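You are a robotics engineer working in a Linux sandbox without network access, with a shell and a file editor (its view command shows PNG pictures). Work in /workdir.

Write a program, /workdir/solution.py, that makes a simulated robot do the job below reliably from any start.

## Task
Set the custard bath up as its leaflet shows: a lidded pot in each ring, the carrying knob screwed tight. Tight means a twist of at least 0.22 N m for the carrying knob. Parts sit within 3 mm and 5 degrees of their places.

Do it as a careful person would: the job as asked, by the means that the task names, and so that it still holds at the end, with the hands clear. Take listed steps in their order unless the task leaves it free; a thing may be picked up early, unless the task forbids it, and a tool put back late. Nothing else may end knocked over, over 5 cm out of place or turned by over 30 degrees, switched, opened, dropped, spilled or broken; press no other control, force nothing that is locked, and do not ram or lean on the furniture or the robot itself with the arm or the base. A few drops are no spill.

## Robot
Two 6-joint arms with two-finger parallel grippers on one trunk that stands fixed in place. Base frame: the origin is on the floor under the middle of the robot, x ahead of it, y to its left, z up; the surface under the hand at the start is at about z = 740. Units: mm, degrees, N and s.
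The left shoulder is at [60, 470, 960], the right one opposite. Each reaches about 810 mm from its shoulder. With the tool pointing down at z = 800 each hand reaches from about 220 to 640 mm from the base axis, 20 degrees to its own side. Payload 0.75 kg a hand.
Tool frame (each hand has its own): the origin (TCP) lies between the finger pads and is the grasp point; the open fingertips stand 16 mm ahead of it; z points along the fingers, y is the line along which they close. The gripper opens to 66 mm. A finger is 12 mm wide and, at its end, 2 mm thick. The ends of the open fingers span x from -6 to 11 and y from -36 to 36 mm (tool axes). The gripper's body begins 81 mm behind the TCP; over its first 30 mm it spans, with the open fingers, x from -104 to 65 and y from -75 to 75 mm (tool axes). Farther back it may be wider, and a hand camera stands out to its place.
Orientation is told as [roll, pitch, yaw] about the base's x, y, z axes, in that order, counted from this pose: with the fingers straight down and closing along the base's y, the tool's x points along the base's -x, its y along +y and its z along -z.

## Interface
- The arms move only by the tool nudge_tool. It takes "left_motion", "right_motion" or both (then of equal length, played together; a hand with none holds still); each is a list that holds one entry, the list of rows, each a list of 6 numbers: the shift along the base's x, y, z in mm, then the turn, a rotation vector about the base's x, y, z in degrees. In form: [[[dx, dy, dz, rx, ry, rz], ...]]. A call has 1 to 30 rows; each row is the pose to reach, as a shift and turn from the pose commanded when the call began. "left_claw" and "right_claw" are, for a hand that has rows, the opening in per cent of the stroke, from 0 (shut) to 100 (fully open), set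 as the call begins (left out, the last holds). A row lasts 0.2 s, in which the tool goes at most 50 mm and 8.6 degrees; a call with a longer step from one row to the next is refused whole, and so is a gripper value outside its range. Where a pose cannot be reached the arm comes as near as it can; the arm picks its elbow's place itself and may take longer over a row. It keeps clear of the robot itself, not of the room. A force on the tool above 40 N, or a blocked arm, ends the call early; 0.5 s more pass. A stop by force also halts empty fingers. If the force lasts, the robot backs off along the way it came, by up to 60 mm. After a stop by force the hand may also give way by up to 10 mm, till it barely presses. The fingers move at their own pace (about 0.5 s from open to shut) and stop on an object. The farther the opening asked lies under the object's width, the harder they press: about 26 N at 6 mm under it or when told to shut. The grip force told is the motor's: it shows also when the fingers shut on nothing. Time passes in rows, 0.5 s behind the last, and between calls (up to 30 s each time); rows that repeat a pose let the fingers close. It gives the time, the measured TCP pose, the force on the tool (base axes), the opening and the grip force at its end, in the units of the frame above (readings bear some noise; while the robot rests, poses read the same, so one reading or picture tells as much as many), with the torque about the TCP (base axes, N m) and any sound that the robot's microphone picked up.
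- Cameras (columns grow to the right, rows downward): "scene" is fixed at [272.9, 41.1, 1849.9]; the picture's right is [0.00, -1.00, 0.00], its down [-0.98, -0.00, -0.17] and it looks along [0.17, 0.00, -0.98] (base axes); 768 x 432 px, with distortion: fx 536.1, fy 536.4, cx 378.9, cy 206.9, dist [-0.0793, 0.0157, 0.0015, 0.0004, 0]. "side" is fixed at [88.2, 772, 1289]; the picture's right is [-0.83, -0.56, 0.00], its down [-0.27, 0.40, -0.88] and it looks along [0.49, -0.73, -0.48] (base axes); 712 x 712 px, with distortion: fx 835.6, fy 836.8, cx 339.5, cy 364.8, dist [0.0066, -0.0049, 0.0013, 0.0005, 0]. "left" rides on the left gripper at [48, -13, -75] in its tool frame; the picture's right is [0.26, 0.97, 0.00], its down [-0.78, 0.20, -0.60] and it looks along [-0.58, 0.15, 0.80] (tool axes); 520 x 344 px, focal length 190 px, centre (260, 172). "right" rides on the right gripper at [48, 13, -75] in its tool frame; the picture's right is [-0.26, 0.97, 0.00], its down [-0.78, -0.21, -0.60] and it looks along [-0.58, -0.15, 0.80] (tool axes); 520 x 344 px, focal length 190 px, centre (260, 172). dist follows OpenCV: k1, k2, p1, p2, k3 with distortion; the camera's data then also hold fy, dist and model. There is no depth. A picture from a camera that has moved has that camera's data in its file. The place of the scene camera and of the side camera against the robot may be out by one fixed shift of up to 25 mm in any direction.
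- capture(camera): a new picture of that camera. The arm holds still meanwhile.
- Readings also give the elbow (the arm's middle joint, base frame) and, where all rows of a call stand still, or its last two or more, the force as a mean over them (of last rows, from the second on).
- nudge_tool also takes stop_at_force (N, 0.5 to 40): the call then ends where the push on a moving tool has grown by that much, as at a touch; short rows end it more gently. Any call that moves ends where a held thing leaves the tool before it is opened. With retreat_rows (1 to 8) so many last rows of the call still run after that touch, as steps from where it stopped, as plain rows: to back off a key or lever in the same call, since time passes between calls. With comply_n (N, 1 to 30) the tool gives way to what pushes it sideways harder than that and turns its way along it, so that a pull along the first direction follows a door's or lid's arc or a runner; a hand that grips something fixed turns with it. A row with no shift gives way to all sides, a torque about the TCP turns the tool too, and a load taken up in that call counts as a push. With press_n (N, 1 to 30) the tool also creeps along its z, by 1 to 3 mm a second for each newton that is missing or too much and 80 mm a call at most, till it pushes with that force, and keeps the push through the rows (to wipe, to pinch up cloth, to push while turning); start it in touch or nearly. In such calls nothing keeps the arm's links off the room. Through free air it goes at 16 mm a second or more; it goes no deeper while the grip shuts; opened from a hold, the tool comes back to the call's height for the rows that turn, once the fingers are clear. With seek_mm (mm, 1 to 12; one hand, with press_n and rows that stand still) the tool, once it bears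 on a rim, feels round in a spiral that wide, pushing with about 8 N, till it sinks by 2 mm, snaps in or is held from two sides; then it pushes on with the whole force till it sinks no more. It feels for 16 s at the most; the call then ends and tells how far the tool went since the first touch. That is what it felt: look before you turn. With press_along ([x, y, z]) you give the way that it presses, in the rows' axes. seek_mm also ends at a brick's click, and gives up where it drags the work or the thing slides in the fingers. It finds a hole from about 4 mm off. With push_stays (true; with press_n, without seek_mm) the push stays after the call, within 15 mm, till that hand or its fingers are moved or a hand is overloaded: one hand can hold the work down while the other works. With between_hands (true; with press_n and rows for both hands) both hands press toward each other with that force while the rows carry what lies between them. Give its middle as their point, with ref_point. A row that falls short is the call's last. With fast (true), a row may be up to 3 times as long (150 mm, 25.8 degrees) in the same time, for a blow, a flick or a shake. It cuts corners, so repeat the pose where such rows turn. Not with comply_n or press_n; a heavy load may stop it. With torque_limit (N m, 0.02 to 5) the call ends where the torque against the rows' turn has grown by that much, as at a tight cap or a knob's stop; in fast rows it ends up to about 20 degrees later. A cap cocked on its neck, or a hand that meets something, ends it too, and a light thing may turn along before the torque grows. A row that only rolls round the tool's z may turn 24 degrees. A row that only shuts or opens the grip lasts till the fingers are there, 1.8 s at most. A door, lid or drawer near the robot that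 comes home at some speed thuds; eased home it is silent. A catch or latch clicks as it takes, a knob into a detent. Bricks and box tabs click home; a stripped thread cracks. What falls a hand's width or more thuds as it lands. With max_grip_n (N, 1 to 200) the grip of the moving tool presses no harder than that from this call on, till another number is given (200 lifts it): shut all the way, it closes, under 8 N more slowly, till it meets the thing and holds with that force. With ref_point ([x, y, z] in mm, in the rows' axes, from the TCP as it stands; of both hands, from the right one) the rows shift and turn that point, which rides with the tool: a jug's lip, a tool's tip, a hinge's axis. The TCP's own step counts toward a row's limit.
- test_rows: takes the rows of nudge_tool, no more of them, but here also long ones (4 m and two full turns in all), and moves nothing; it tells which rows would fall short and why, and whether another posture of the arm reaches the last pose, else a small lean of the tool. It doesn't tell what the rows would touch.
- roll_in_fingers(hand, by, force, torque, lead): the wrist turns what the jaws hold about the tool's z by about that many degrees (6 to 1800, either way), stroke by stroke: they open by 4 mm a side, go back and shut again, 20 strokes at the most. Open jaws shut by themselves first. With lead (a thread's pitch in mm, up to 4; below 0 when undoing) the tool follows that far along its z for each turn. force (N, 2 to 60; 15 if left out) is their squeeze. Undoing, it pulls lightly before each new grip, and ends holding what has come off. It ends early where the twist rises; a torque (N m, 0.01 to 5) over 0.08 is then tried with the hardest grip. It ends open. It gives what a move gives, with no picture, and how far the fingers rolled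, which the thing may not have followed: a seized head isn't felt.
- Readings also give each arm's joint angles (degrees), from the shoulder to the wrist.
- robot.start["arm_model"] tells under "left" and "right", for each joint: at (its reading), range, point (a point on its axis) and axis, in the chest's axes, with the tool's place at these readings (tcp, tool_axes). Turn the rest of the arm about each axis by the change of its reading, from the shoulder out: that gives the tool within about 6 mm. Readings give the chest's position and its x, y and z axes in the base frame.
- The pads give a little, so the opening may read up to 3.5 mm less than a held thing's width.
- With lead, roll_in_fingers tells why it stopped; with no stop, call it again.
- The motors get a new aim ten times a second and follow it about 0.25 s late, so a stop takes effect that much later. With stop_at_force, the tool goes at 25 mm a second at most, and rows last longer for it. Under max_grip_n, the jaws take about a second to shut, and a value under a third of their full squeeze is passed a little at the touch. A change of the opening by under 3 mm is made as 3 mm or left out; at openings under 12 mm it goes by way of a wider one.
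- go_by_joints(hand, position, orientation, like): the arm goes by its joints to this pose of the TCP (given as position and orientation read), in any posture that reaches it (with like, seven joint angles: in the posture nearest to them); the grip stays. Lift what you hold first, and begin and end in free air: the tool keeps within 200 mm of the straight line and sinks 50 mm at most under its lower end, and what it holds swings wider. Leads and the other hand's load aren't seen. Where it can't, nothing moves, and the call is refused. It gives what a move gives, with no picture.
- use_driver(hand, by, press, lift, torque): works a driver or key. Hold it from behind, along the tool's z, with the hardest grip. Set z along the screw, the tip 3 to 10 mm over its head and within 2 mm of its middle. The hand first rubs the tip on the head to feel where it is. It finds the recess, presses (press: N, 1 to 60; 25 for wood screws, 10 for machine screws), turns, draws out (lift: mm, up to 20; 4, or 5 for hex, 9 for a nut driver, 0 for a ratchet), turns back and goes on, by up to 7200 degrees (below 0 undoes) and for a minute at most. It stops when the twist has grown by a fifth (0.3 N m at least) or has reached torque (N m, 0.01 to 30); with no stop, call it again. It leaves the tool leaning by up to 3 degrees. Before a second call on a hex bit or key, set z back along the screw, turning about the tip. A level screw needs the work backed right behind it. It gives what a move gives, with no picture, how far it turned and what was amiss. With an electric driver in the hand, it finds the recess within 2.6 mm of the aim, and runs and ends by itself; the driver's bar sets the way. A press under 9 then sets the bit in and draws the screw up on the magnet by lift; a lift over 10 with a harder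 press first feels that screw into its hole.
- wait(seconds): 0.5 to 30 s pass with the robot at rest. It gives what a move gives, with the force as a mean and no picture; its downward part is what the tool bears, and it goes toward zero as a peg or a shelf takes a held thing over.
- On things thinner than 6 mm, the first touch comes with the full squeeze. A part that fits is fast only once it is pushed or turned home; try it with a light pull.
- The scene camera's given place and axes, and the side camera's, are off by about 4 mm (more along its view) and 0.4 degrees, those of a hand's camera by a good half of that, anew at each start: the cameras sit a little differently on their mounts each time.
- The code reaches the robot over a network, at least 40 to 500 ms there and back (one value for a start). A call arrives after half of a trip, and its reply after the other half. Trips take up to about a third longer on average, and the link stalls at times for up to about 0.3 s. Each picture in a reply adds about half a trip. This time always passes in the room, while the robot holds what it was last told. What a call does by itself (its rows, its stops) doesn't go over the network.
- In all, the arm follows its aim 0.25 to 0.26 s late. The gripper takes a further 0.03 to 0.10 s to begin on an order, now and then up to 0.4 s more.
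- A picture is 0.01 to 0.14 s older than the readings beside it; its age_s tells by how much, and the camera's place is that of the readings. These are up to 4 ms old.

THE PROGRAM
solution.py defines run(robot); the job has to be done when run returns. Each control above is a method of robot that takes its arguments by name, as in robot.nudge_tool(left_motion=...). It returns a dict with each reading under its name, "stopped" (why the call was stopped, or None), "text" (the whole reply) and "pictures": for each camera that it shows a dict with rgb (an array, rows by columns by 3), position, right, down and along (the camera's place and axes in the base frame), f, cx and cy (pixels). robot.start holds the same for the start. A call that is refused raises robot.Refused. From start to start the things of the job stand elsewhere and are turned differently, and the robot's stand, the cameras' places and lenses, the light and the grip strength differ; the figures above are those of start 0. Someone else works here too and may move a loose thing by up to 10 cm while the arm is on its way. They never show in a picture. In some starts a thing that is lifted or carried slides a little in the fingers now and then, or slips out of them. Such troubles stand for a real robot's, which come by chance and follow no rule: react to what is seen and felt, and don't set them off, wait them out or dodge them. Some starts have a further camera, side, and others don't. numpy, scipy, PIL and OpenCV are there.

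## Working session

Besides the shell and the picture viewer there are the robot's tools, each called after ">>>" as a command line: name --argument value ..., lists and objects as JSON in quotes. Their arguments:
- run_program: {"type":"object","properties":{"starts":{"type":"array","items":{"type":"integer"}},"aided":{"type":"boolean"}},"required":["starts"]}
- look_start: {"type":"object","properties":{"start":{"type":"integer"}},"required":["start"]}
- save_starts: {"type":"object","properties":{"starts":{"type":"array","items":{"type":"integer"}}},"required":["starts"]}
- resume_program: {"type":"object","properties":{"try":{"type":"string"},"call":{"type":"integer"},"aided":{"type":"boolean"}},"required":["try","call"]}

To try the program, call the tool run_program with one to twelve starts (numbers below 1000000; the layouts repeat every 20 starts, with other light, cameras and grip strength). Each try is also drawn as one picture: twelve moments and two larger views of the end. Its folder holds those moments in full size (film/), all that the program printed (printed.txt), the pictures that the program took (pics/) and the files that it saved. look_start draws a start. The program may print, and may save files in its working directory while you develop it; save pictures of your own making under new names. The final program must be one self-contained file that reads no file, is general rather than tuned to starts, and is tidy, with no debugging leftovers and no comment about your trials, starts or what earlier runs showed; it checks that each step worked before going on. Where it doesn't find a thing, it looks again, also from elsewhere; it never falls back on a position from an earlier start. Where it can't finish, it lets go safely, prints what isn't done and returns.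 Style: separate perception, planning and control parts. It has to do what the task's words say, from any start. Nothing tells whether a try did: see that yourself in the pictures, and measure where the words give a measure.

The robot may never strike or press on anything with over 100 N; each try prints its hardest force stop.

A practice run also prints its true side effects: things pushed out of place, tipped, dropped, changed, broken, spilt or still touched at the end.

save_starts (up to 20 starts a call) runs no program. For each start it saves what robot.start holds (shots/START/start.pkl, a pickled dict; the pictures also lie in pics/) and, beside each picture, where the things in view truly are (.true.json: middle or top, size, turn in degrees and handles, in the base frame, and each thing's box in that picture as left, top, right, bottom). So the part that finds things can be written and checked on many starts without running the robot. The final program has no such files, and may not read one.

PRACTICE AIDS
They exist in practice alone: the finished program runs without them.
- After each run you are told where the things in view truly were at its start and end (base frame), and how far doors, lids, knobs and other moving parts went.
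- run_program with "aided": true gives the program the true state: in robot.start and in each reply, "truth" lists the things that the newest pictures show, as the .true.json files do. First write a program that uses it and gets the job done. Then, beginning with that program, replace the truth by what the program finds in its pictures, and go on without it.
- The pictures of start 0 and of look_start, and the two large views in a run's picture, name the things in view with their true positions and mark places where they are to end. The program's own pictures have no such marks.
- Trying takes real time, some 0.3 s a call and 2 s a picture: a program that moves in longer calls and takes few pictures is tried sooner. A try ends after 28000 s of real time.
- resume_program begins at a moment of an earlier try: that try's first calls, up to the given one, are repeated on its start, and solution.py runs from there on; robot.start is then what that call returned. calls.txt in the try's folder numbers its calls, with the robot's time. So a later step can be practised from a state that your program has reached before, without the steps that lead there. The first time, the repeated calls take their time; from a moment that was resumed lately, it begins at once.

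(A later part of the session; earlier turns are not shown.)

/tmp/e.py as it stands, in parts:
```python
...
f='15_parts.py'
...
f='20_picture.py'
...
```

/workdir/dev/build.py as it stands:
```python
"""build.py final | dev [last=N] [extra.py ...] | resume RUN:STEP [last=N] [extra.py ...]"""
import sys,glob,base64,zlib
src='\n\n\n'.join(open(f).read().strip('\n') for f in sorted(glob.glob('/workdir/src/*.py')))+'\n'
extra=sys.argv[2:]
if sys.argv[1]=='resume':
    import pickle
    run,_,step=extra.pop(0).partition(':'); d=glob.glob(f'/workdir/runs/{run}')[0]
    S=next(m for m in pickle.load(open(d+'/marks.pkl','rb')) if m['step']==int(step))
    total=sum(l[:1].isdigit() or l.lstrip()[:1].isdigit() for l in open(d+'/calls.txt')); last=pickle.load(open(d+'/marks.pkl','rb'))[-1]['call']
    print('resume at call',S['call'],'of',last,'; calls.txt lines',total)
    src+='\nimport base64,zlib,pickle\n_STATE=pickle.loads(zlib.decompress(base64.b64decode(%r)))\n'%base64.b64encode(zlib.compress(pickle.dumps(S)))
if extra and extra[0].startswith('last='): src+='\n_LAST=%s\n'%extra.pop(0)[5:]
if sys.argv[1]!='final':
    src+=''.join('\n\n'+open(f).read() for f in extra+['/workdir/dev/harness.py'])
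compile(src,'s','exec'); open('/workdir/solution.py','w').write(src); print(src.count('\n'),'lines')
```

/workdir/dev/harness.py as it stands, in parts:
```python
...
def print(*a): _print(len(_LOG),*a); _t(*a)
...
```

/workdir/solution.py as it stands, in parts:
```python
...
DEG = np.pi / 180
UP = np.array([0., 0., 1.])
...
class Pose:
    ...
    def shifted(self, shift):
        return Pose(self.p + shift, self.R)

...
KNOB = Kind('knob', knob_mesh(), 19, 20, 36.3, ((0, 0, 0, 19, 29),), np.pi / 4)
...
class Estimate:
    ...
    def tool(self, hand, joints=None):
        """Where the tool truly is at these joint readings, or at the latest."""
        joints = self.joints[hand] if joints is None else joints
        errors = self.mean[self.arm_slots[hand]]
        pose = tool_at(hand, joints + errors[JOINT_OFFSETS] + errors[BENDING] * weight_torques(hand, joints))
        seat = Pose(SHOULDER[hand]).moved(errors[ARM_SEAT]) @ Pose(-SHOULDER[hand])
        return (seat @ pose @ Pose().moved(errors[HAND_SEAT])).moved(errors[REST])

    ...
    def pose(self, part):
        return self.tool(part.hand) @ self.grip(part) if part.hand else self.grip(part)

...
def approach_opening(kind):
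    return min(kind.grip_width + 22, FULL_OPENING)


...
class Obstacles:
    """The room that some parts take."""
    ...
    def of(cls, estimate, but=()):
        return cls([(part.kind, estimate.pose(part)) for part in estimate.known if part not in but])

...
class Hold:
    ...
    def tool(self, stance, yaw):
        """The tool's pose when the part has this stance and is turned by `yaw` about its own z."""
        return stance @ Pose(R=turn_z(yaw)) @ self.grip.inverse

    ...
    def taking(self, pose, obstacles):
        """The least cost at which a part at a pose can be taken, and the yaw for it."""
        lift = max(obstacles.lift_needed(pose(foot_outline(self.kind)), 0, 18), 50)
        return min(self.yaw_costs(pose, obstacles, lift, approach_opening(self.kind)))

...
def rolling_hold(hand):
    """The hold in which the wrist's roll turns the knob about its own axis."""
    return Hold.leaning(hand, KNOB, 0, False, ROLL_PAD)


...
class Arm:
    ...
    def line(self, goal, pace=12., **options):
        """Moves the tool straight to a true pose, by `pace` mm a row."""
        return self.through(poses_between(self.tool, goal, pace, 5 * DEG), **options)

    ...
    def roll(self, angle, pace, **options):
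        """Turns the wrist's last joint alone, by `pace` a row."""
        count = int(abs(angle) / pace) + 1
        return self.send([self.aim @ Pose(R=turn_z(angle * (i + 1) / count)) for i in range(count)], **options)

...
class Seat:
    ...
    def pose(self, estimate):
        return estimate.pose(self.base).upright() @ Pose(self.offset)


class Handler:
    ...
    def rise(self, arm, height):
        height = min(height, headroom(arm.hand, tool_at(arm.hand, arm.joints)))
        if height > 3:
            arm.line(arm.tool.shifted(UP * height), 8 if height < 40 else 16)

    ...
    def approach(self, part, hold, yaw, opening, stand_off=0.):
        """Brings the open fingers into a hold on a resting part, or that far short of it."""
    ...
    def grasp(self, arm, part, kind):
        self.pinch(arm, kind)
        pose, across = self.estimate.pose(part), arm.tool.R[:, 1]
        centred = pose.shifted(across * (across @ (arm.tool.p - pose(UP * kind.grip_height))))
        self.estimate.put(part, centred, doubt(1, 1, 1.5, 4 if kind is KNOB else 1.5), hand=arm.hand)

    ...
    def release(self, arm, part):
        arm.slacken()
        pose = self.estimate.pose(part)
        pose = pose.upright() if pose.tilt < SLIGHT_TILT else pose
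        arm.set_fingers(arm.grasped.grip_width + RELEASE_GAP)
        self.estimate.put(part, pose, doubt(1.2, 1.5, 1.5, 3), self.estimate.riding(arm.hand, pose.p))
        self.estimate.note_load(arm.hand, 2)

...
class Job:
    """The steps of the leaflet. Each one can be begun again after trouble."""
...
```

>>> run_program --starts '[32,33,34,35,36,37,38,39,40,48]' --aided false

```text
start 32: the program ran to its end; ended at 1056 s after 556 calls; force stops 0; side effects: none; picture: runs/024_start32/film.png
truly, at the start (base frame, mm): water bath pan middle [539.0, -24.0, 802.0], turned -85.0 degrees; perforated steel trivet middle [587.0, 324.0, 764.0], turned -89.0 degrees; spacer sleeve middle [625.0, 179.0, 757.0], turned -89.0 degrees; four-ring pot holder middle [596.0, -390.0, 783.0], turned -88.0 degrees; custard pot middle [521.0, -237.0, 779.0], turned -88.0 degrees; pot lid middle [517.0, 178.0, 765.0], turned -89.0 degrees; custard pot middle [436.0, -240.0, 779.0], turned -88.0 degrees; pot lid middle [442.0, 182.0, 765.0], turned -89.0 degrees; custard pot middle [439.0, -325.0, 779.0], turned -88.0 degrees; pot lid middle [441.0, 267.0, 765.0], turned -89.0 degrees; custard pot middle [442.0, -410.0, 779.0], turned -88.0 degrees; pot lid middle [440.0, 352.0, 765.0], turned -89.0 degrees; carrying knob middle [621.0, -239.0, 764.0], turned -88.0 degrees; pot board middle [539.0, -337.0, 745.0], turned -88.0 degrees
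truly, at the end (base frame, mm): water bath pan middle [533.0, -26.0, 802.0], turned -91.0 degrees; perforated steel trivet middle [533.0, -26.0, 759.0], turned -86.0 degrees; spacer sleeve middle [533.0, -25.0, 780.0], turned -119.0 degrees; four-ring pot holder middle [533.0, -26.0, 820.0], turned -91.0 degrees; custard pot middle [492.0, 15.0, 783.0], turned -158.0 degrees; pot lid middle [491.0, 14.0, 821.0], turned -119.0 degrees; custard pot middle [575.0, 14.0, 783.0], turned 82.0 degrees; pot lid middle [574.0, 13.0, 821.0], turned -169.0 degrees; custard pot middle [574.0, -68.0, 783.0], turned 2.0 degrees; pot lid middle [573.0, -68.0, 821.0], turned -118.0 degrees; custard pot middle [492.0, -67.0, 783.0], turned -48.0 degrees; pot lid middle [491.0, -67.0, 821.0], turned 91.0 degrees; carrying knob middle [533.0, -26.0, 868.0], turned 116.0 degrees; checked napkin middle [475.0, -644.0, 758.0], its own corners [[512.0, -611.0, 741.0], [571.0, -702.0, 741.0], [487.0, -741.0, 741.0], [345.0, -535.0, 741.0]], 28% lying open; pot board middle [539.0, -337.0, 745.0], turned -88.0 degrees; trivet board middle [544.0, 283.0, 745.0], turned -89.0 degrees

start 33: the program ran to its end; ended at 950 s after 544 calls; force stops 0; side effects: none; picture: runs/024_start33/film.png
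truly, at the start (base frame, mm): water bath pan middle [568.0, -27.0, 802.0], turned -94.0 degrees; perforated steel trivet middle [598.0, 330.0, 764.0], turned -90.0 degrees; spacer sleeve middle [635.0, 185.0, 757.0], turned -90.0 degrees; four-ring pot holder middle [614.0, -396.0, 783.0], turned -88.0 degrees; custard pot middle [539.0, -243.0, 779.0], turned -88.0 degrees; pot lid middle [527.0, 185.0, 765.0], turned -90.0 degrees; custard pot middle [454.0, -246.0, 779.0], turned -88.0 degrees; pot lid middle [452.0, 190.0, 765.0], turned -90.0 degrees; custard pot middle [457.0, -331.0, 779.0], turned -88.0 degrees; pot lid middle [452.0, 275.0, 765.0], turned -90.0 degrees; custard pot middle [459.0, -416.0, 779.0], turned -88.0 degrees; pot lid middle [452.0, 360.0, 765.0], turned -90.0 degrees; carrying knob middle [639.0, -245.0, 764.0], turned -88.0 degrees; pot board middle [557.0, -343.0, 745.0], turned -88.0 degrees
truly, at the end (base frame, mm): water bath pan middle [562.0, -29.0, 802.0], turned -97.0 degrees; perforated steel trivet middle [562.0, -29.0, 759.0], turned -146.0 degrees; spacer sleeve middle [562.0, -30.0, 780.0], turned -121.0 degrees; four-ring pot holder middle [562.0, -29.0, 820.0], turned -7.0 degrees; custard pot middle [525.0, 16.0, 783.0], turned -158.0 degrees; pot lid middle [526.0, 15.0, 821.0], turned -120.0 degrees; custard pot middle [608.0, 6.0, 783.0], turned -118.0 degrees; pot lid middle [608.0, 6.0, 821.0], turned 171.0 degrees; custard pot middle [598.0, -75.0, 783.0], turned -18.0 degrees; pot lid middle [598.0, -75.0, 821.0], turned -26.0 degrees; custard pot middle [516.0, -66.0, 783.0], turned -50.0 degrees; pot lid middle [515.0, -66.0, 821.0], turned 80.0 degrees; carrying knob middle [562.0, -29.0, 868.0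], turned 139.0 degrees; checked napkin middle [475.0, -644.0, 758.0], its own corners [[512.0, -611.0, 741.0], [571.0, -702.0, 741.0], [487.0, -741.0, 741.0], [345.0, -535.0, 741.0]], 28% lying open; pot board middle [557.0, -343.0, 745.0], turned -88.0 degrees; trivet board middle [555.0, 290.0, 745.0], turned -90.0 degrees

start 34: the program ran to its end; ended at 1087 s after 621 calls; force stops 0; side effects: none; picture: runs/024_start34/film.png
truly, at the start (base frame, mm): water bath pan middle [557.0, -17.0, 802.0], turned -88.0 degrees; perforated steel trivet middle [601.0, 348.0, 764.0], turned -99.0 degrees; spacer sleeve middle [615.0, 199.0, 757.0], turned -99.0 degrees; four-ring pot holder middle [596.0, -390.0, 783.0], turned -94.0 degrees; custard pot middle [538.0, -230.0, 779.0], turned -94.0 degrees; pot lid middle [508.0, 216.0, 765.0], turned -99.0 degrees; custard pot middle [453.0, -224.0, 779.0], turned -94.0 degrees; pot lid middle [435.0, 233.0, 765.0], turned -99.0 degrees; custard pot middle [447.0, -309.0, 779.0], turned -94.0 degrees; pot lid middle [448.0, 317.0, 765.0], turned -99.0 degrees; custard pot middle [441.0, -393.0, 779.0], turned -94.0 degrees; pot lid middle [461.0, 401.0, 765.0], turned -99.0 degrees; carrying knob middle [638.0, -243.0, 764.0], turned -94.0 degrees; pot board middle [546.0, -331.0, 745.0], turned -94.0 degrees
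truly, at the end (base frame, mm): water bath pan middle [561.0, -19.0, 802.0], turned -87.0 degrees; perforated steel trivet middle [560.0, -18.0, 759.0], turned 165.0 degrees; spacer sleeve middle [560.0, -19.0, 780.0], turned -127.0 degrees; four-ring pot holder middle [560.0, -20.0, 820.0], turned 3.0 degrees; custard pot middle [516.0, 18.0, 783.0], turned -161.0 degrees; pot lid middle [516.0, 17.0, 821.0], turned -134.0 degrees; custard pot middle [598.0, 23.0, 783.0], turned 78.0 degrees; pot lid middle [599.0, 21.0, 821.0], turned -127.0 degrees; custard pot middle [603.0, -60.0, 783.0], turned -12.0 degrees; pot lid middle [602.0, -60.0, 821.0], turned -146.0 degrees; custard pot middle [522.0, -63.0, 783.0], turned -38.0 degrees; pot lid middle [522.0, -64.0, 821.0], turned 73.0 degrees; carrying knob middle [561.0, -19.0, 868.0], turned 45.0 degrees; checked napkin middle [475.0, -644.0, 758.0], its own corners [[512.0, -611.0, 741.0], [571.0, -702.0, 741.0], [487.0, -741.0, 741.0], [345.0, -535.0, 741.0]], 28% lying open; pot board middle [546.0, -331.0, 745.0], turned -94.0 degrees; trivet board middle [552.0, 315.0, 745.0], turned -99.0 degrees
the lid slipped out of the fingers; trying again
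the lid is not where it should be; trying again

start 35: the program ran to its end; ended at 952 s after 553 calls; force stops 0; side effects: none; picture: runs/024_start35/film.png
truly, at the start (base frame, mm): water bath pan middle [499.0, -16.0, 802.0], turned -84.0 degrees; perforated steel trivet middle [594.0, 342.0, 764.0], turned -95.0 degrees; spacer sleeve middle [617.0, 194.0, 757.0], turned -95.0 degrees; four-ring pot holder middle [617.0, -391.0, 783.0], turned -86.0 degrees; custard pot middle [537.0, -241.0, 779.0], turned -86.0 degrees; pot lid middle [510.0, 204.0, 765.0], turned -95.0 degrees; custard pot middle [452.0, -247.0, 779.0], turned -86.0 degrees; pot lid middle [435.0, 216.0, 765.0], turned -95.0 degrees; custard pot middle [457.0, -332.0, 779.0], turned -86.0 degrees; pot lid middle [443.0, 301.0, 765.0], turned -95.0 degrees; custard pot middle [463.0, -417.0, 779.0], turned -86.0 degrees; pot lid middle [451.0, 386.0, 765.0], turned -95.0 degrees; carrying knob middle [637.0, -240.0, 764.0], turned -86.0 degrees; pot board middle [558.0, -340.0, 745.0], turned -86.0 degrees
truly, at the end (base frame, mm): water bath pan middle [508.0, -15.0, 802.0], turned -83.0 degrees; perforated steel trivet middle [507.0, -15.0, 759.0], turned -142.0 degrees; spacer sleeve middle [507.0, -15.0, 780.0], turned -121.0 degrees; four-ring pot holder middle [507.0, -15.0, 820.0], turned 6.0 degrees; custard pot middle [462.0, 21.0, 783.0], turned -142.0 degrees; pot lid middle [461.0, 20.0, 821.0], turned -101.0 degrees; custard pot middle [543.0, 30.0, 783.0], turned -102.0 degrees; pot lid middle [542.0, 29.0, 821.0], turned 169.0 degrees; custard pot middle [553.0, -52.0, 783.0], turned -1.0 degrees; pot lid middle [554.0, -52.0, 821.0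], turned -61.0 degrees; custard pot middle [470.0, -59.0, 783.0], turned -41.0 degrees; pot lid middle [470.0, -58.0, 821.0], turned 80.0 degrees; carrying knob middle [508.0, -15.0, 868.0], turned 146.0 degrees; checked napkin middle [475.0, -644.0, 758.0], its own corners [[512.0, -611.0, 741.0], [571.0, -702.0, 741.0], [487.0, -741.0, 741.0], [345.0, -535.0, 741.0]], 28% lying open; pot board middle [558.0, -340.0, 745.0], turned -86.0 degrees; trivet board middle [547.0, 306.0, 745.0], turned -95.0 degrees

start 36: the program ran to its end; ended at 967 s after 565 calls; force stops 0; side effects: none; picture: runs/024_start36/film.png
truly, at the start (base frame, mm): water bath pan middle [556.0, -14.0, 802.0], turned -84.0 degrees; perforated steel trivet middle [590.0, 341.0, 764.0], turned -92.0 degrees; spacer sleeve middle [621.0, 195.0, 757.0], turned -92.0 degrees; four-ring pot holder middle [609.0, -395.0, 783.0], turned -95.0 degrees; custard pot middle [554.0, -234.0, 779.0], turned -95.0 degrees; pot lid middle [513.0, 199.0, 765.0], turned -92.0 degrees; custard pot middle [470.0, -226.0, 779.0], turned -95.0 degrees; pot lid middle [439.0, 207.0, 765.0], turned -92.0 degrees; custard pot middle [462.0, -310.0, 779.0], turned -95.0 degrees; pot lid middle [442.0, 292.0, 765.0], turned -92.0 degrees; custard pot middle [454.0, -395.0, 779.0], turned -95.0 degrees; pot lid middle [446.0, 377.0, 765.0], turned -92.0 degrees; carrying knob middle [653.0, -248.0, 764.0], turned -95.0 degrees; pot board middle [560.0, -335.0, 745.0], turned -95.0 degrees; trivet board middle [546.0, 303.0, 745.0], turned -92.0 degrees
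truly, at the end (base frame, mm): water bath pan middle [551.0, -19.0, 802.0], turned -91.0 degrees; perforated steel trivet middle [551.0, -20.0, 759.0], turned -144.0 degrees; spacer sleeve middle [551.0, -20.0, 780.0], turned -119.0 degrees; four-ring pot holder middle [551.0, -20.0, 820.0], turned -1.0 degrees; custard pot middle [511.0, 21.0, 783.0], turned -164.0 degrees; pot lid middle [511.0, 22.0, 821.0], turned -123.0 degrees; custard pot middle [594.0, 21.0, 783.0], turned 74.0 degrees; pot lid middle [595.0, 21.0, 821.0], turned -133.0 degrees; custard pot middle [590.0, -63.0, 783.0], turned -6.0 degrees; pot lid middle [590.0, -63.0, 821.0], turned -43.0 degrees; custard pot middle [510.0, -59.0, 783.0], turned -66.0 degrees; pot lid middle [510.0, -60.0, 821.0], turned 128.0 degrees; carrying knob middle [551.0, -19.0, 868.0], turned 110.0 degrees; checked napkin middle [475.0, -644.0, 758.0], its own corners [[512.0, -611.0, 741.0], [571.0, -702.0, 741.0], [487.0, -741.0, 741.0], [345.0, -535.0, 741.0]], 28% lying open; pot board middle [560.0, -335.0, 745.0], turned -95.0 degrees; trivet board middle [546.0, 303.0, 745.0], turned -92.0 degrees
the pot is not where it should be; trying again

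start 37: the program ran to its end; ended at 1072 s after 583 calls; force stops 0; side effects: none; picture: runs/024_start37/film.png
truly, at the start (base frame, mm): water bath pan middle [524.0, -18.0, 802.0], turned -83.0 degrees; perforated steel trivet middle [572.0, 352.0, 764.0], turned -86.0 degrees; spacer sleeve middle [618.0, 210.0, 757.0], turned -86.0 degrees; four-ring pot holder middle [603.0, -382.0, 783.0], turned -92.0 degrees; custard pot middle [539.0, -224.0, 779.0], turned -92.0 degrees; pot lid middle [510.0, 203.0, 765.0], turned -86.0 degrees; custard pot middle [454.0, -221.0, 779.0], turned -92.0 degrees; pot lid middle [435.0, 203.0, 765.0], turned -86.0 degrees; custard pot middle [450.0, -306.0, 779.0], turned -92.0 degrees; pot lid middle [429.0, 288.0, 765.0], turned -86.0 degrees; custard pot middle [447.0, -391.0, 779.0], turned -92.0 degrees; pot lid middle [424.0, 373.0, 765.0], turned -86.0 degrees; carrying knob middle [638.0, -233.0, 764.0], turned -92.0 degrees; trivet board middle [531.0, 309.0, 745.0], turned -86.0 degrees; pot board middle [550.0, -325.0, 745.0], turned -92.0 degrees
truly, at the end (base frame, mm): water bath pan middle [513.0, -17.0, 802.0], turned -90.0 degrees; perforated steel trivet middle [513.0, -16.0, 759.0], turned -36.0 degrees; spacer sleeve middle [513.0, -16.0, 780.0], turned -84.0 degrees; four-ring pot holder middle [514.0, -17.0, 820.0], turned 0.0 degrees; custard pot middle [472.0, 24.0, 783.0], turned -160.0 degrees; pot lid middle [473.0, 23.0, 821.0], turned -115.0 degrees; custard pot middle [554.0, 24.0, 783.0], turned 79.0 degrees; pot lid middle [553.0, 24.0, 821.0], turned -175.0 degrees; custard pot middle [555.0, -58.0, 783.0], turned -2.0 degrees; pot lid middle [555.0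, -59.0, 821.0], turned -34.0 degrees; custard pot middle [472.0, -58.0, 783.0], turned -51.0 degrees; pot lid middle [471.0, -58.0, 821.0], turned 145.0 degrees; carrying knob middle [513.0, -17.0, 868.0], turned -54.0 degrees; checked napkin middle [475.0, -644.0, 758.0], its own corners [[512.0, -611.0, 741.0], [571.0, -702.0, 741.0], [487.0, -741.0, 741.0], [345.0, -535.0, 741.0]], 28% lying open; trivet board middle [531.0, 309.0, 745.0], turned -86.0 degrees; pot board middle [550.0, -325.0, 745.0], turned -92.0 degrees
the lid slipped out of the fingers; trying again

start 38: the program ran to its end; ended at 980 s after 545 calls; force stops 0; side effects: none; picture: runs/024_start38/film.png
truly, at the start (base frame, mm): water bath pan middle [507.0, -14.0, 802.0], turned -86.0 degrees; perforated steel trivet middle [602.0, 354.0, 764.0], turned -98.0 degrees; spacer sleeve middle [619.0, 205.0, 757.0], turned -98.0 degrees; four-ring pot holder middle [612.0, -376.0, 783.0], turned -88.0 degrees; custard pot middle [536.0, -224.0, 779.0], turned -88.0 degrees; pot lid middle [512.0, 220.0, 765.0], turned -98.0 degrees; custard pot middle [451.0, -227.0, 779.0], turned -88.0 degrees; pot lid middle [438.0, 235.0, 765.0], turned -98.0 degrees; custard pot middle [455.0, -312.0, 779.0], turned -88.0 degrees; pot lid middle [450.0, 319.0, 765.0], turned -98.0 degrees; custard pot middle [458.0, -397.0, 779.0], turned -88.0 degrees; pot lid middle [462.0, 404.0, 765.0], turned -98.0 degrees; carrying knob middle [636.0, -225.0, 764.0], turned -88.0 degrees; pot board middle [555.0, -323.0, 745.0], turned -88.0 degrees
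truly, at the end (base frame, mm): water bath pan middle [511.0, -12.0, 802.0], turned -86.0 degrees; perforated steel trivet middle [511.0, -12.0, 759.0], turned -145.0 degrees; spacer sleeve middle [511.0, -11.0, 780.0], turned -88.0 degrees; four-ring pot holder middle [511.0, -12.0, 820.0], turned 4.0 degrees; custard pot middle [468.0, 27.0, 783.0], turned -147.0 degrees; pot lid middle [469.0, 27.0, 821.0], turned -115.0 degrees; custard pot middle [550.0, 33.0, 783.0], turned -105.0 degrees; pot lid middle [550.0, 32.0, 821.0], turned -125.0 degrees; custard pot middle [554.0, -52.0, 783.0], turned -5.0 degrees; pot lid middle [554.0, -51.0, 821.0], turned -136.0 degrees; custard pot middle [472.0, -55.0, 783.0], turned -36.0 degrees; pot lid middle [471.0, -56.0, 821.0], turned 77.0 degrees; carrying knob middle [511.0, -12.0, 868.0], turned 96.0 degrees; checked napkin middle [475.0, -644.0, 758.0], its own corners [[512.0, -611.0, 741.0], [571.0, -702.0, 741.0], [487.0, -741.0, 741.0], [345.0, -535.0, 741.0]], 28% lying open; pot board middle [555.0, -323.0, 745.0], turned -88.0 degrees; trivet board middle [554.0, 320.0, 745.0], turned -98.0 degrees
the knob is not where it should be; trying again

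start 39: the program ran to its end; ended at 1351 s after 609 calls; force stops 0; side effects: none; picture: runs/024_start39/film.png
truly, at the start (base frame, mm): water bath pan middle [526.0, -21.0, 802.0], turned -87.0 degrees; perforated steel trivet middle [574.0, 347.0, 764.0], turned -89.0 degrees; spacer sleeve middle [614.0, 203.0, 757.0], turned -89.0 degrees; four-ring pot holder middle [596.0, -379.0, 783.0], turned -88.0 degrees; custard pot middle [519.0, -227.0, 779.0], turned -88.0 degrees; pot lid middle [506.0, 200.0, 765.0], turned -89.0 degrees; custard pot middle [434.0, -231.0, 779.0], turned -88.0 degrees; pot lid middle [431.0, 204.0, 765.0], turned -89.0 degrees; custard pot middle [438.0, -315.0, 779.0], turned -88.0 degrees; pot lid middle [430.0, 289.0, 765.0], turned -89.0 degrees; custard pot middle [441.0, -400.0, 779.0], turned -88.0 degrees; pot lid middle [428.0, 374.0, 765.0], turned -89.0 degrees; carrying knob middle [619.0, -228.0, 764.0], turned -88.0 degrees; pot board middle [538.0, -326.0, 745.0], turned -88.0 degrees; trivet board middle [532.0, 306.0, 745.0], turned -89.0 degrees
truly, at the end (base frame, mm): water bath pan middle [530.0, -22.0, 802.0], turned -87.0 degrees; perforated steel trivet middle [530.0, -21.0, 759.0], turned -33.0 degrees; spacer sleeve middle [530.0, -21.0, 780.0], turned -77.0 degrees; four-ring pot holder middle [529.0, -22.0, 820.0], turned 4.0 degrees; custard pot middle [485.0, 16.0, 783.0], turned -143.0 degrees; pot lid middle [486.0, 15.0, 821.0], turned -114.0 degrees; custard pot middle [567.0, 22.0, 783.0], turned 98.0 degrees; pot lid middle [567.0, 22.0, 821.0], turned -114.0 degrees; custard pot middle [574.0, -61.0, 783.0], turned -4.0 degrees; pot lid middle [573.0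, -61.0, 821.0], turned -33.0 degrees; custard pot middle [491.0, -66.0, 783.0], turned -44.0 degrees; pot lid middle [490.0, -66.0, 821.0], turned 35.0 degrees; carrying knob middle [530.0, -22.0, 868.0], turned 42.0 degrees; checked napkin middle [475.0, -644.0, 758.0], its own corners [[512.0, -611.0, 741.0], [571.0, -702.0, 741.0], [487.0, -741.0, 741.0], [345.0, -535.0, 741.0]], 28% lying open; pot board middle [538.0, -326.0, 745.0], turned -88.0 degrees; trivet board middle [532.0, 306.0, 745.0], turned -89.0 degrees
the holder does not go down into its place; trying again
the pot slipped out of the fingers; trying again

start 40: the program ran to its end; ended at 1027 s after 572 calls; force stops 0; side effects: none; picture: runs/024_start40/film.png
truly, at the start (base frame, mm): water bath pan middle [546.0, -27.0, 802.0], turned -86.0 degrees; perforated steel trivet middle [583.0, 329.0, 764.0], turned -98.0 degrees; spacer sleeve middle [601.0, 181.0, 757.0], turned -98.0 degrees; four-ring pot holder middle [610.0, -385.0, 783.0], turned -90.0 degrees; custard pot middle [540.0, -230.0, 779.0], turned -90.0 degrees; pot lid middle [494.0, 195.0, 765.0], turned -98.0 degrees; custard pot middle [455.0, -230.0, 779.0], turned -90.0 degrees; pot lid middle [420.0, 210.0, 765.0], turned -98.0 degrees; custard pot middle [455.0, -315.0, 779.0], turned -90.0 degrees; pot lid middle [431.0, 294.0, 765.0], turned -98.0 degrees; custard pot middle [455.0, -400.0, 779.0], turned -90.0 degrees; pot lid middle [443.0, 379.0, 765.0], turned -98.0 degrees; carrying knob middle [640.0, -235.0, 764.0], turned -90.0 degrees; trivet board middle [535.0, 295.0, 745.0], turned -98.0 degrees; pot board middle [555.0, -330.0, 745.0], turned -90.0 degrees
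truly, at the end (base frame, mm): water bath pan middle [523.0, -30.0, 802.0], turned -89.0 degrees; perforated steel trivet middle [523.0, -29.0, 759.0], turned -53.0 degrees; spacer sleeve middle [523.0, -30.0, 780.0], turned -125.0 degrees; four-ring pot holder middle [524.0, -29.0, 820.0], turned -89.0 degrees; custard pot middle [482.0, 11.0, 783.0], turned -147.0 degrees; pot lid middle [482.0, 10.0, 821.0], turned -115.0 degrees; custard pot middle [563.0, 12.0, 783.0], turned 84.0 degrees; pot lid middle [563.0, 12.0, 821.0], turned 166.0 degrees; custard pot middle [566.0, -71.0, 783.0], turned -7.0 degrees; pot lid middle [565.0, -71.0, 821.0], turned -36.0 degrees; custard pot middle [484.0, -73.0, 783.0], turned -47.0 degrees; pot lid middle [483.0, -73.0, 821.0], turned 126.0 degrees; carrying knob middle [523.0, -30.0, 868.0], turned 61.0 degrees; checked napkin middle [475.0, -644.0, 758.0], its own corners [[512.0, -611.0, 741.0], [571.0, -702.0, 741.0], [487.0, -741.0, 741.0], [345.0, -535.0, 741.0]], 28% lying open; pot board middle [555.0, -330.0, 745.0], turned -90.0 degrees; trivet board middle [535.0, 295.0, 745.0], turned -98.0 degrees
the lid is not where it should be; trying again

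start 48: the program ran to its end; ended at 1028 s after 533 calls; force stops 0; side effects: none; picture: runs/024_start48/film.png
truly, at the start (base frame, mm): water bath pan middle [477.0, -10.0, 802.0], turned -94.0 degrees; perforated steel trivet middle [586.0, 349.0, 764.0], turned -88.0 degrees; spacer sleeve middle [628.0, 205.0, 757.0], turned -88.0 degrees; four-ring pot holder middle [600.0, -369.0, 783.0], turned -86.0 degrees; custard pot middle [519.0, -219.0, 779.0], turned -86.0 degrees; pot lid middle [521.0, 201.0, 765.0], turned -88.0 degrees; custard pot middle [435.0, -225.0, 779.0], turned -86.0 degrees; pot lid middle [445.0, 203.0, 765.0], turned -88.0 degrees; custard pot middle [441.0, -310.0, 779.0], turned -86.0 degrees; pot lid middle [442.0, 288.0, 765.0], turned -88.0 degrees; custard pot middle [446.0, -394.0, 779.0], turned -86.0 degrees; pot lid middle [439.0, 373.0, 765.0], turned -88.0 degrees; carrying knob middle [620.0, -217.0, 764.0], turned -86.0 degrees; pot board middle [541.0, -318.0, 745.0], turned -86.0 degrees; trivet board middle [545.0, 307.0, 745.0], turned -88.0 degrees
truly, at the end (base frame, mm): water bath pan middle [480.0, -8.0, 802.0], turned -99.0 degrees; perforated steel trivet middle [480.0, -8.0, 759.0], turned -174.0 degrees; spacer sleeve middle [481.0, -8.0, 780.0], turned -115.0 degrees; four-ring pot holder middle [480.0, -8.0, 820.0], turned -9.0 degrees; custard pot middle [445.0, 38.0, 783.0], turned -163.0 degrees; pot lid middle [445.0, 37.0, 821.0], turned -114.0 degrees; custard pot middle [527.0, 25.0, 783.0], turned 87.0 degrees; pot lid middle [526.0, 25.0, 821.0], turned 96.0 degrees; custard pot middle [514.0, -55.0, 783.0], turned -23.0 degrees; pot lid middle [515.0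, -54.0, 821.0], turned -114.0 degrees; custard pot middle [432.0, -42.0, 783.0], turned -54.0 degrees; pot lid middle [432.0, -43.0, 821.0], turned 76.0 degrees; carrying knob middle [480.0, -8.0, 868.0], turned 52.0 degrees; checked napkin middle [475.0, -644.0, 758.0], its own corners [[512.0, -611.0, 741.0], [571.0, -702.0, 741.0], [487.0, -741.0, 741.0], [345.0, -535.0, 741.0]], 28% lying open; pot board middle [541.0, -318.0, 745.0], turned -86.0 degrees; trivet board middle [545.0, 307.0, 745.0], turned -88.0 degrees
```

View /workdir/runs/024_start40/film.png

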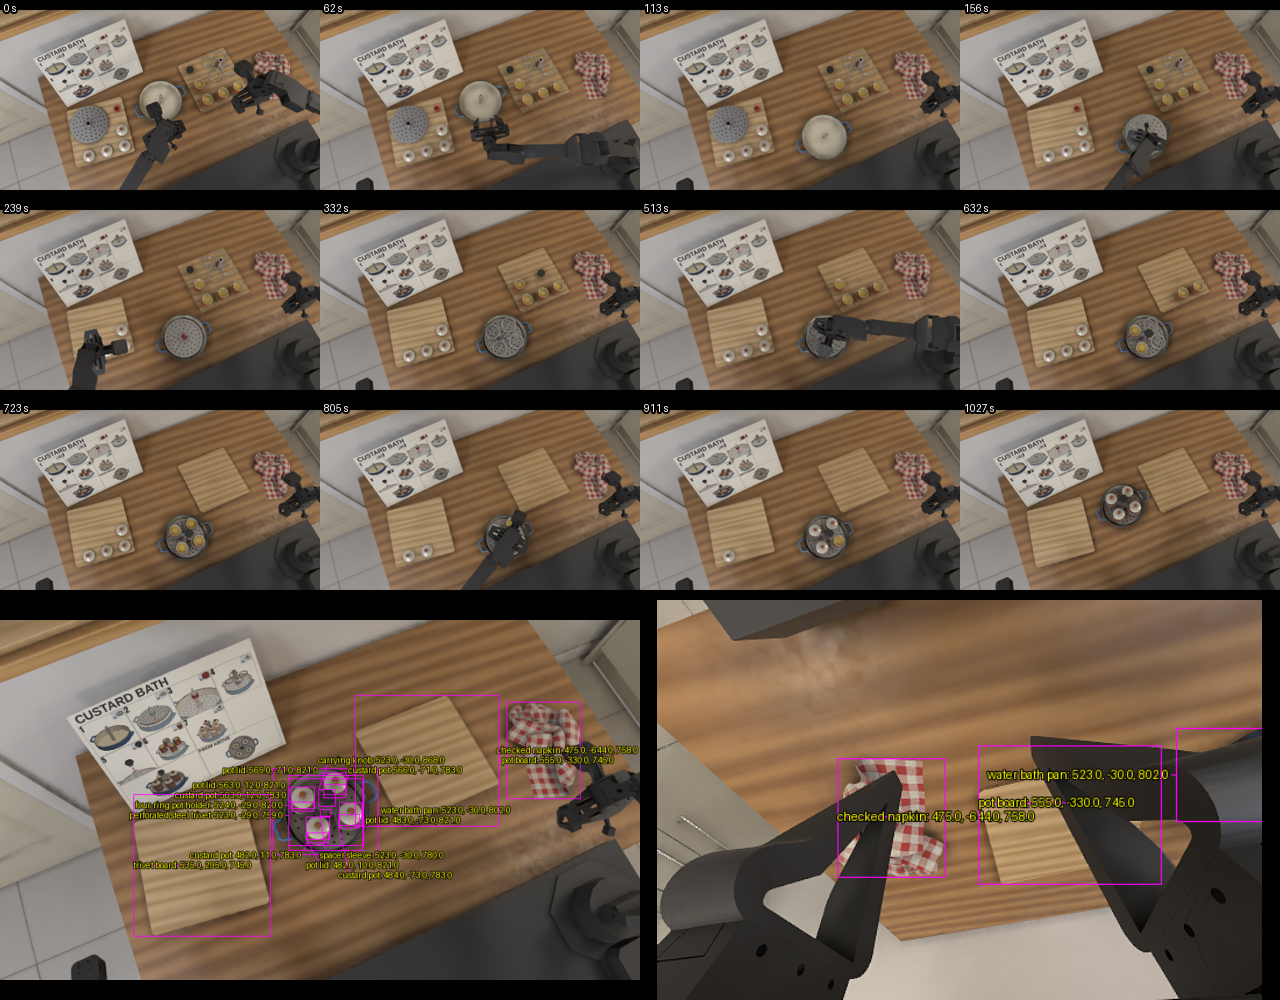

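View /workdir/runs/024_start39/film.png

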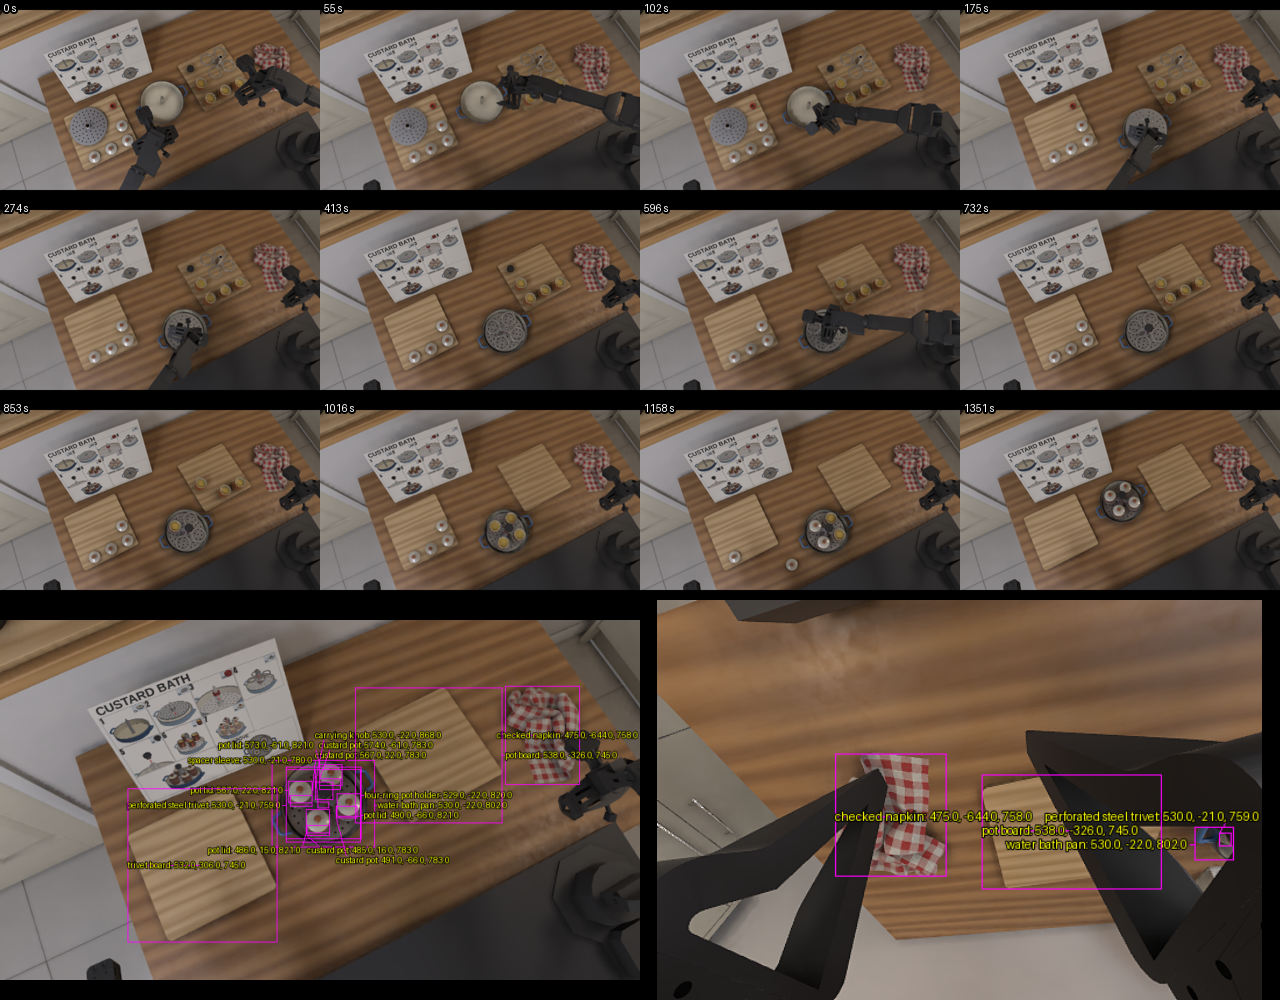

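```bash
cd /workdir && cat > dev/ends.py <<'E'
import numpy as np
# start: pan start (x,y,yaw), pan end, trivet, sleeve, holder(x,y,yaw), knob, 4x(pot,lid)
D={32:((539,-24,-85),(533,-26,-91),(533,-26),(533,-25),(533,-26,-91),(533,-26),[(492,15,491,14),(575,14,574,13),(574,-68,573,-68),(492,-67,491,-67)]),
33:((568,-27,-94),(562,-29,-97),(562,-29),(562,-30),(562,-29,-7),(562,-29),[(525,16,526,15),(608,6,608,6),(598,-75,598,-75),(516,-66,515,-66)]),
34:((557,-17,-88),(561,-19,-87),(560,-18),(560,-19),(560,-20,3),(561,-19),[(516,18,516,17),(598,23,599,21),(603,-60,602,-60),(522,-63,522,-64)]),
35:((499,-16,-84),(508,-15,-83),(507,-15),(507,-15),(507,-15,6),(508,-15),[(462,21,461,20),(543,30,542,29),(553,-52,554,-52),(470,-59,470,-58)]),
36:((556,-14,-84),(551,-19,-91),(551,-20),(551,-20),(551,-20,-1),(551,-19),[(511,21,511,22),(594,21,595,21),(590,-63,590,-63),(510,-59,510,-60)]),
37:((524,-18,-83),(513,-17,-90),(513,-16),(513,-16),(514,-17,0),(513,-17),[(472,24,473,23),(554,24,553,24),(555,-58,555,-59),(472,-58,471,-58)]),
38:((507,-14,-86),(511,-12,-86),(511,-12),(511,-11),(511,-12,4),(511,-12),[(468,27,469,27),(550,33,550,32),(554,-52,554,-51),(472,-55,471,-56)]),
39:((526,-21,-87),(530,-22,-87),(530,-21),(530,-21),(529,-22,4),(530,-22),[(485,16,486,15),(567,22,567,22),(574,-61,573,-61),(491,-66,490,-66)]),
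40:((546,-27,-86),(523,-30,-89),(523,-29),(523,-30),(524,-29,-89),(523,-30),[(482,11,482,10),(563,12,563,12),(566,-71,565,-71),(484,-73,483,-73)]),
48:((477,-10,-94),(480,-8,-99),(480,-8),(481,-8),(480,-8,-9),(480,-8),[(445,38,445,37),(527,25,526,25),(514,-55,515,-54),(432,-42,432,-43)])}
n=np.linalg.norm
for s,(p0,p,t,sl,h,k,P) in D.items():
    P=np.array(P,float); c=np.array(p[:2])
    def off(f):
        R=[np.array(f[:2])+57.98*np.array([np.cos(a),np.sin(a)]) for a in np.radians(f[2]+45+90*np.arange(4))]
        return max(min(n(q-r) for r in R) for q in P[:,:2])
    print(s,'pan moved %.0f mm %d deg | stack %.1f | pots vs holder %.1f vs pan %.1f | lids vs pots %.1f'%(n(c-p0[:2]),p[2]-p0[2],max(n(c-q[:2]) for q in(t,sl,h,k)),off(h),off(p),n(P[:,:2]-P[:,2:],axis=1).max()))
E
python dev/ends.py; ls runs/024_start40/film
```

```text
32 pan moved 6 mm -6 deg | stack 1.0 | pots vs holder 1.0 vs pan 1.0 | lids vs pots 1.4
33 pan moved 6 mm -3 deg | stack 1.0 | pots vs holder 1.5 vs pan 1.5 | lids vs pots 1.4
34 pan moved 4 mm 1 deg | stack 1.4 | pots vs holder 1.2 vs pan 2.6 | lids vs pots 2.2
35 pan moved 9 mm 1 deg | stack 1.0 | pots vs holder 1.2 vs pan 2.9 | lids vs pots 1.4
36 pan moved 7 mm -7 deg | stack 1.0 | pots vs holder 1.8 vs pan 2.6 | lids vs pots 1.0
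37 pan moved 11 mm -7 deg | stack 1.0 | pots vs holder 1.0 vs pan 1.0 | lids vs pots 1.4
38 pan moved 4 mm 0 deg | stack 1.0 | pots vs holder 2.1 vs pan 2.1 | lids vs pots 1.4
39 pan moved 4 mm 0 deg | stack 1.0 | pots vs holder 1.6 vs pan 2.1 | lids vs pots 1.4
40 pan moved 23 mm -3 deg | stack 1.4 | pots vs holder 2.3 vs pan 1.8 | lids vs pots 1.0
48 pan moved 4 mm -5 deg | stack 1.0 | pots vs holder 1.3 vs pan 1.3 | lids vs pots 1.4
00_0s.png
01_62s.png
02_113s.png
03_156s.png
04_239s.png
05_332s.png
06_513s.png
07_632s.png
08_723s.png
09_805s.png
10_911s.png
11_1027s.png
```

```bash
cd /workdir && cat >> dev/ends.py <<'E'
np.set_printoptions(precision=1,suppress=True,linewidth=200)
A=[];B=[];C=[]
for s,(p0,p,t,sl,h,k,P) in D.items():
    P=np.array(P,float); c=np.mean([p[:2],p[:2],h[:2],t],0)
    def offs(yaw):
        R=np.array([c+57.98*np.array([np.cos(a),np.sin(a)]) for a in np.radians(yaw+45+90*np.arange(4))])
        return np.array([q-R[n(R-q,axis=1).argmin()] for q in P[:,:2]])
    A.append(offs(p[2])); B.append(offs(h[2])); C.append(P[:,2:]-P[:,:2]); print(s,(h[2]-p[2]+45)%90-45,A[-1].ravel(),'lid vs pan %.1f'%n(A[-1]+C[-1],axis=1).max())
for name,X in (('pot/pan',A),('pot/holder',B),('lid/pot',C),('lid/pan',np.add(A,C))): print(name,'mean',np.mean(X,0).ravel(),'sd',np.std(X,0).ravel())
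E
python dev/ends.py | tail -14; for s in 20 21 22 23; do grep -E "STEP (8|9|10|11|12|13|14|15) |pot off|lid off" runs/023_start$s/trace.txt | cut -c1-70 | head -40; echo; done | head -80
```

```text
32 0 [-0.7 -0.7  0.3 -0.3  0.7 -0.3  0.7 -0.7] lid vs pan 2.4
33 0 [-1.3 -0.7  0.3 -0.7  0.3 -0.3 -0.3 -1.3] lid vs pan 1.8
34 0 [-1.4 -1.8 -1.3 -1.1 -0.6 -2.2  0.3 -0.9] lid vs pan 3.1
35 -1 [ 0.2  0.3 -0.2 -0.7 -0.2 -1.3 -1.8  1.7] lid vs pan 3.2
36 0 [ 0.3 -1.2  1.3  0.2 -1.3 -1.8  0.7  0.8] lid vs pan 2.3
37 0 [-0.3 -0.2 -0.2 -0.2  0.8 -0.3 -0.3 -0.3] lid vs pan 1.5
38 0 [ 0.8  1.   1.   1.2 -0.8 -2.  -1.   0.8] lid vs pan 2.0
39 1 [-1.7 -1.  -1.5  0.7  1.2 -0.5  0.  -1.2] lid vs pan 2.2
40 0 [ 0.5  0.2 -0.5 -0.2  1.  -1.2  1.  -1.8] lid vs pan 1.8
48 0 [-0.9 -0.9  0.1 -1.1 -0.1 -0.1 -1.1  0.1] lid vs pan 2.1
pot/pan mean [-0.5 -0.5 -0.1 -0.2  0.1 -1.  -0.2 -0.3] sd [0.8 0.8 0.8 0.7 0.8 0.8 0.9 1. ]
pot/holder mean [-0.5 -0.5 -0.1 -0.2  0.1 -1.  -0.2 -0.3] sd [0.7 0.7 0.8 0.6 0.7 0.8 0.8 0.9]
lid/pot mean [ 0.2 -0.7 -0.2 -0.5 -0.2  0.1 -0.6 -0.3] sd [0.7 0.6 0.7 0.7 0.7 0.5 0.5 0.6]
lid/pan mean [-0.3 -1.2 -0.3 -0.7 -0.1 -0.9 -0.8 -0.6] sd [1.  1.  1.1 1.1 0.8 0.8 0.9 1.2]
268 STEP 8 set pot 1 in its ring t 570
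288   lined pot off [-0.2 -0.1 38.7] tilt 0.3
292   sunk True pot off [-1.   0.5  1. ] tilt 0.1
297   set pot off [1.  1.3 0.4] tilt 0.6
297 STEP 9 set pot 2 in its ring t 625
317   lined pot off [-0.3 -0.6 39.2] tilt 0.1
321   sunk True pot off [-0.5  0.1 -0.4] tilt 0.2
326   set pot off [-1.1 -0.6  0. ] tilt 0.5
326 STEP 10 set pot 3 in its ring t 681
346   lined pot off [ 0.8 -1.  39.1] tilt 0.5
350   sunk True pot off [ 0.5 -0.1 -0.6] tilt 0.1
355   set pot off [ 1.1 -0.3 -0.3] tilt 0.5
355 STEP 11 set pot 4 in its ring t 732
374   lined pot off [-0.5 -0.3 39.7] tilt 0.2
378   sunk True pot off [-0.1 -0.2 -0.4] tilt 0.1
383   set pot off [-0.2 -0.3  0.1] tilt 0.3
383 STEP 12 put the lid on pot 1 t 781
402   lined lid off [-0.2 -0.6 11.4] tilt 0.3
403   sunk True lid off [-0.8  0.7 -0.4] tilt 0.2
408   lined lid off [ 0.  -0.3  9.3] tilt 0.4
409   sunk True lid off [-0.3  0.2 -0.1] tilt 0.3
414   set lid off [-0.5  0.  -0.2] tilt 0.4
414 STEP 13 put the lid on pot 2 t 833
434   lined lid off [0.2 1.6 9.4] tilt 0.2
435   sunk True lid off [-0.1 -0.5  0.2] tilt 0.1
440   set lid off [-0.4  0.2  0.7] tilt 0.3
440 STEP 14 put the lid on pot 3 t 880
481   lined lid off [ 0.1 -0.2 11.3] tilt 0.4
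482   sunk True lid off [ 0.  -1.3  0.3] tilt 0.1
487   set lid off [-0.2 -0.7 -0.1] tilt 0.6
487 STEP 15 put the lid on pot 4 t 981
507   lined lid off [-0.6 -0.8 10.9] tilt 0.2
508   sunk True lid off [-0.5  0.8 -0. ] tilt 0.1
513   set lid off [-0.8  0.9 -0.8] tilt 0.8

267 STEP 8 set pot 1 in its ring t 519
288   lined pot off [-0.2 -0.5 38.8] tilt 0.3
292   sunk True pot off [-0.3  0.1 -0.9] tilt 0.1
297   set pot off [ 0.4  0.1 -0.2] tilt 0.3
297 STEP 9 set pot 2 in its ring t 570
319   lined pot off [-0.4 -0.6 41.2] tilt 0.1
323   sunk True pot off [-1.1 -0.8 -0.5] tilt 0.2
328   set pot off [-0.9  0.2  0.1] tilt 0.5
328 STEP 10 set pot 3 in its ring t 625
347   lined pot off [-0.9 -0.9 40.5] tilt 0.4
351   sunk True pot off [-0.3 -0.4 -0.6] tilt 0.2
356   set pot off [-0.2 -0.3 -0.2] tilt 0.1
356 STEP 11 set pot 4 in its ring t 671
377   lined pot off [-0.6 -0.4 39.3] tilt 0.2
381   sunk True pot off [-0.5 -0.6 -0.4] tilt 0.1
386   set pot off [-1.1 -1.   0.3] tilt 0.5
386 STEP 12 put the lid on pot 1 t 719
405   lined lid off [-0.5  0.2  9.9] tilt 0.6
406   sunk True lid off [ 0.4 -0.2  0.3] tilt 0.3
411   set lid off [ 0.4 -0.4 -0.4] tilt 0.1
411 STEP 13 put the lid on pot 2 t 758
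432   lined lid off [-0.3  1.6 11.6] tilt 0.1
433   sunk True lid off [0.3 0.3 0.3] tilt 0.3
438   set lid off [ 0.2 -0.1  0.4] tilt 0.2
438 STEP 14 put the lid on pot 3 t 804
480   lined lid off [-0.1 -0.2 10.3] tilt 0.7
481   sunk True lid off [ 0.6 -0.9 -0.2] tilt 0.3
486   set lid off [-0.  -0.5 -0.2] tilt 0.6
486 STEP 15 put the lid on pot 4 t 890
507   lined lid off [ 0.1 -1.2 10.8] tilt 0.4
508   sunk True lid off [-0.5 -0.4 -0.3] tilt 0.2
513   set lid off [-0.5 -0.8 -0.3] tilt 0.1

278 STEP 8 set pot 1 in its ring t 581
298   lined pot off [-0.6 -0.8 37.6] tilt 0.5
302   sunk True pot off [-0.7 -0.4  1.4] tilt 0.3
307   set pot off [-0.9 -0.7 -0.1] tilt 0.4
307 STEP 9 set pot 2 in its ring t 634
327   lined pot off [-0.2 -0.5 40.4] tilt 0.1
331   sunk True pot off [ 0.1 -0.9 -0.6] tilt 0.1
336   set pot off [-0.2 -0.1  0.1] tilt 0.3
336 STEP 10 set pot 3 in its ring t 691
356   lined pot off [-1.1 -1.  40.6] tilt 0.3
360   sunk True pot off [-0.7 -0.4 -0.5] tilt 0.2
365   set pot off [-1.  -0.2 -0.2] tilt 0.5
```

```bash
cd /workdir && cat > dev/x_undo.py <<'E'
def _undo(self):
    H,E,knob=self.handler,self.estimate,self.knob
    hold=rolling_hold('right'); cost,yaw=hold.taking(E.pose(knob),Obstacles.of(E,[knob,self.pan,self.holder]))
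    arm=H.approach(knob,hold,yaw,approach_opening(KNOB))
    def turn_by(step,n):
        out=[]
        for _ in range(n): arm.roll(step*DEG,.4*DEG*abs(step)); out.append(round(float(arm.twist),2))
        return out
    print('open fingers, undo way',turn_by(-1,6)); print('open fingers, tighten way',turn_by(1,6))
    H.grasp(arm,knob,KNOB); arm.line(arm.tool.shifted(UP*-6),free=False)
    print('undoing',turn_by(-1,26)); print('on',turn_by(-5,8))
    H.release(arm,knob); H.rise(arm,40)
Job.inspect=_undo
E
python dev/build.py resume 023_start26:16 last=16 dev/x_undo.py; grep twist runs/023_start26/printed.txt
```

```text
resume at call 552 of 591 ; calls.txt lines 591
2367 lines
305   twist 0.425
```

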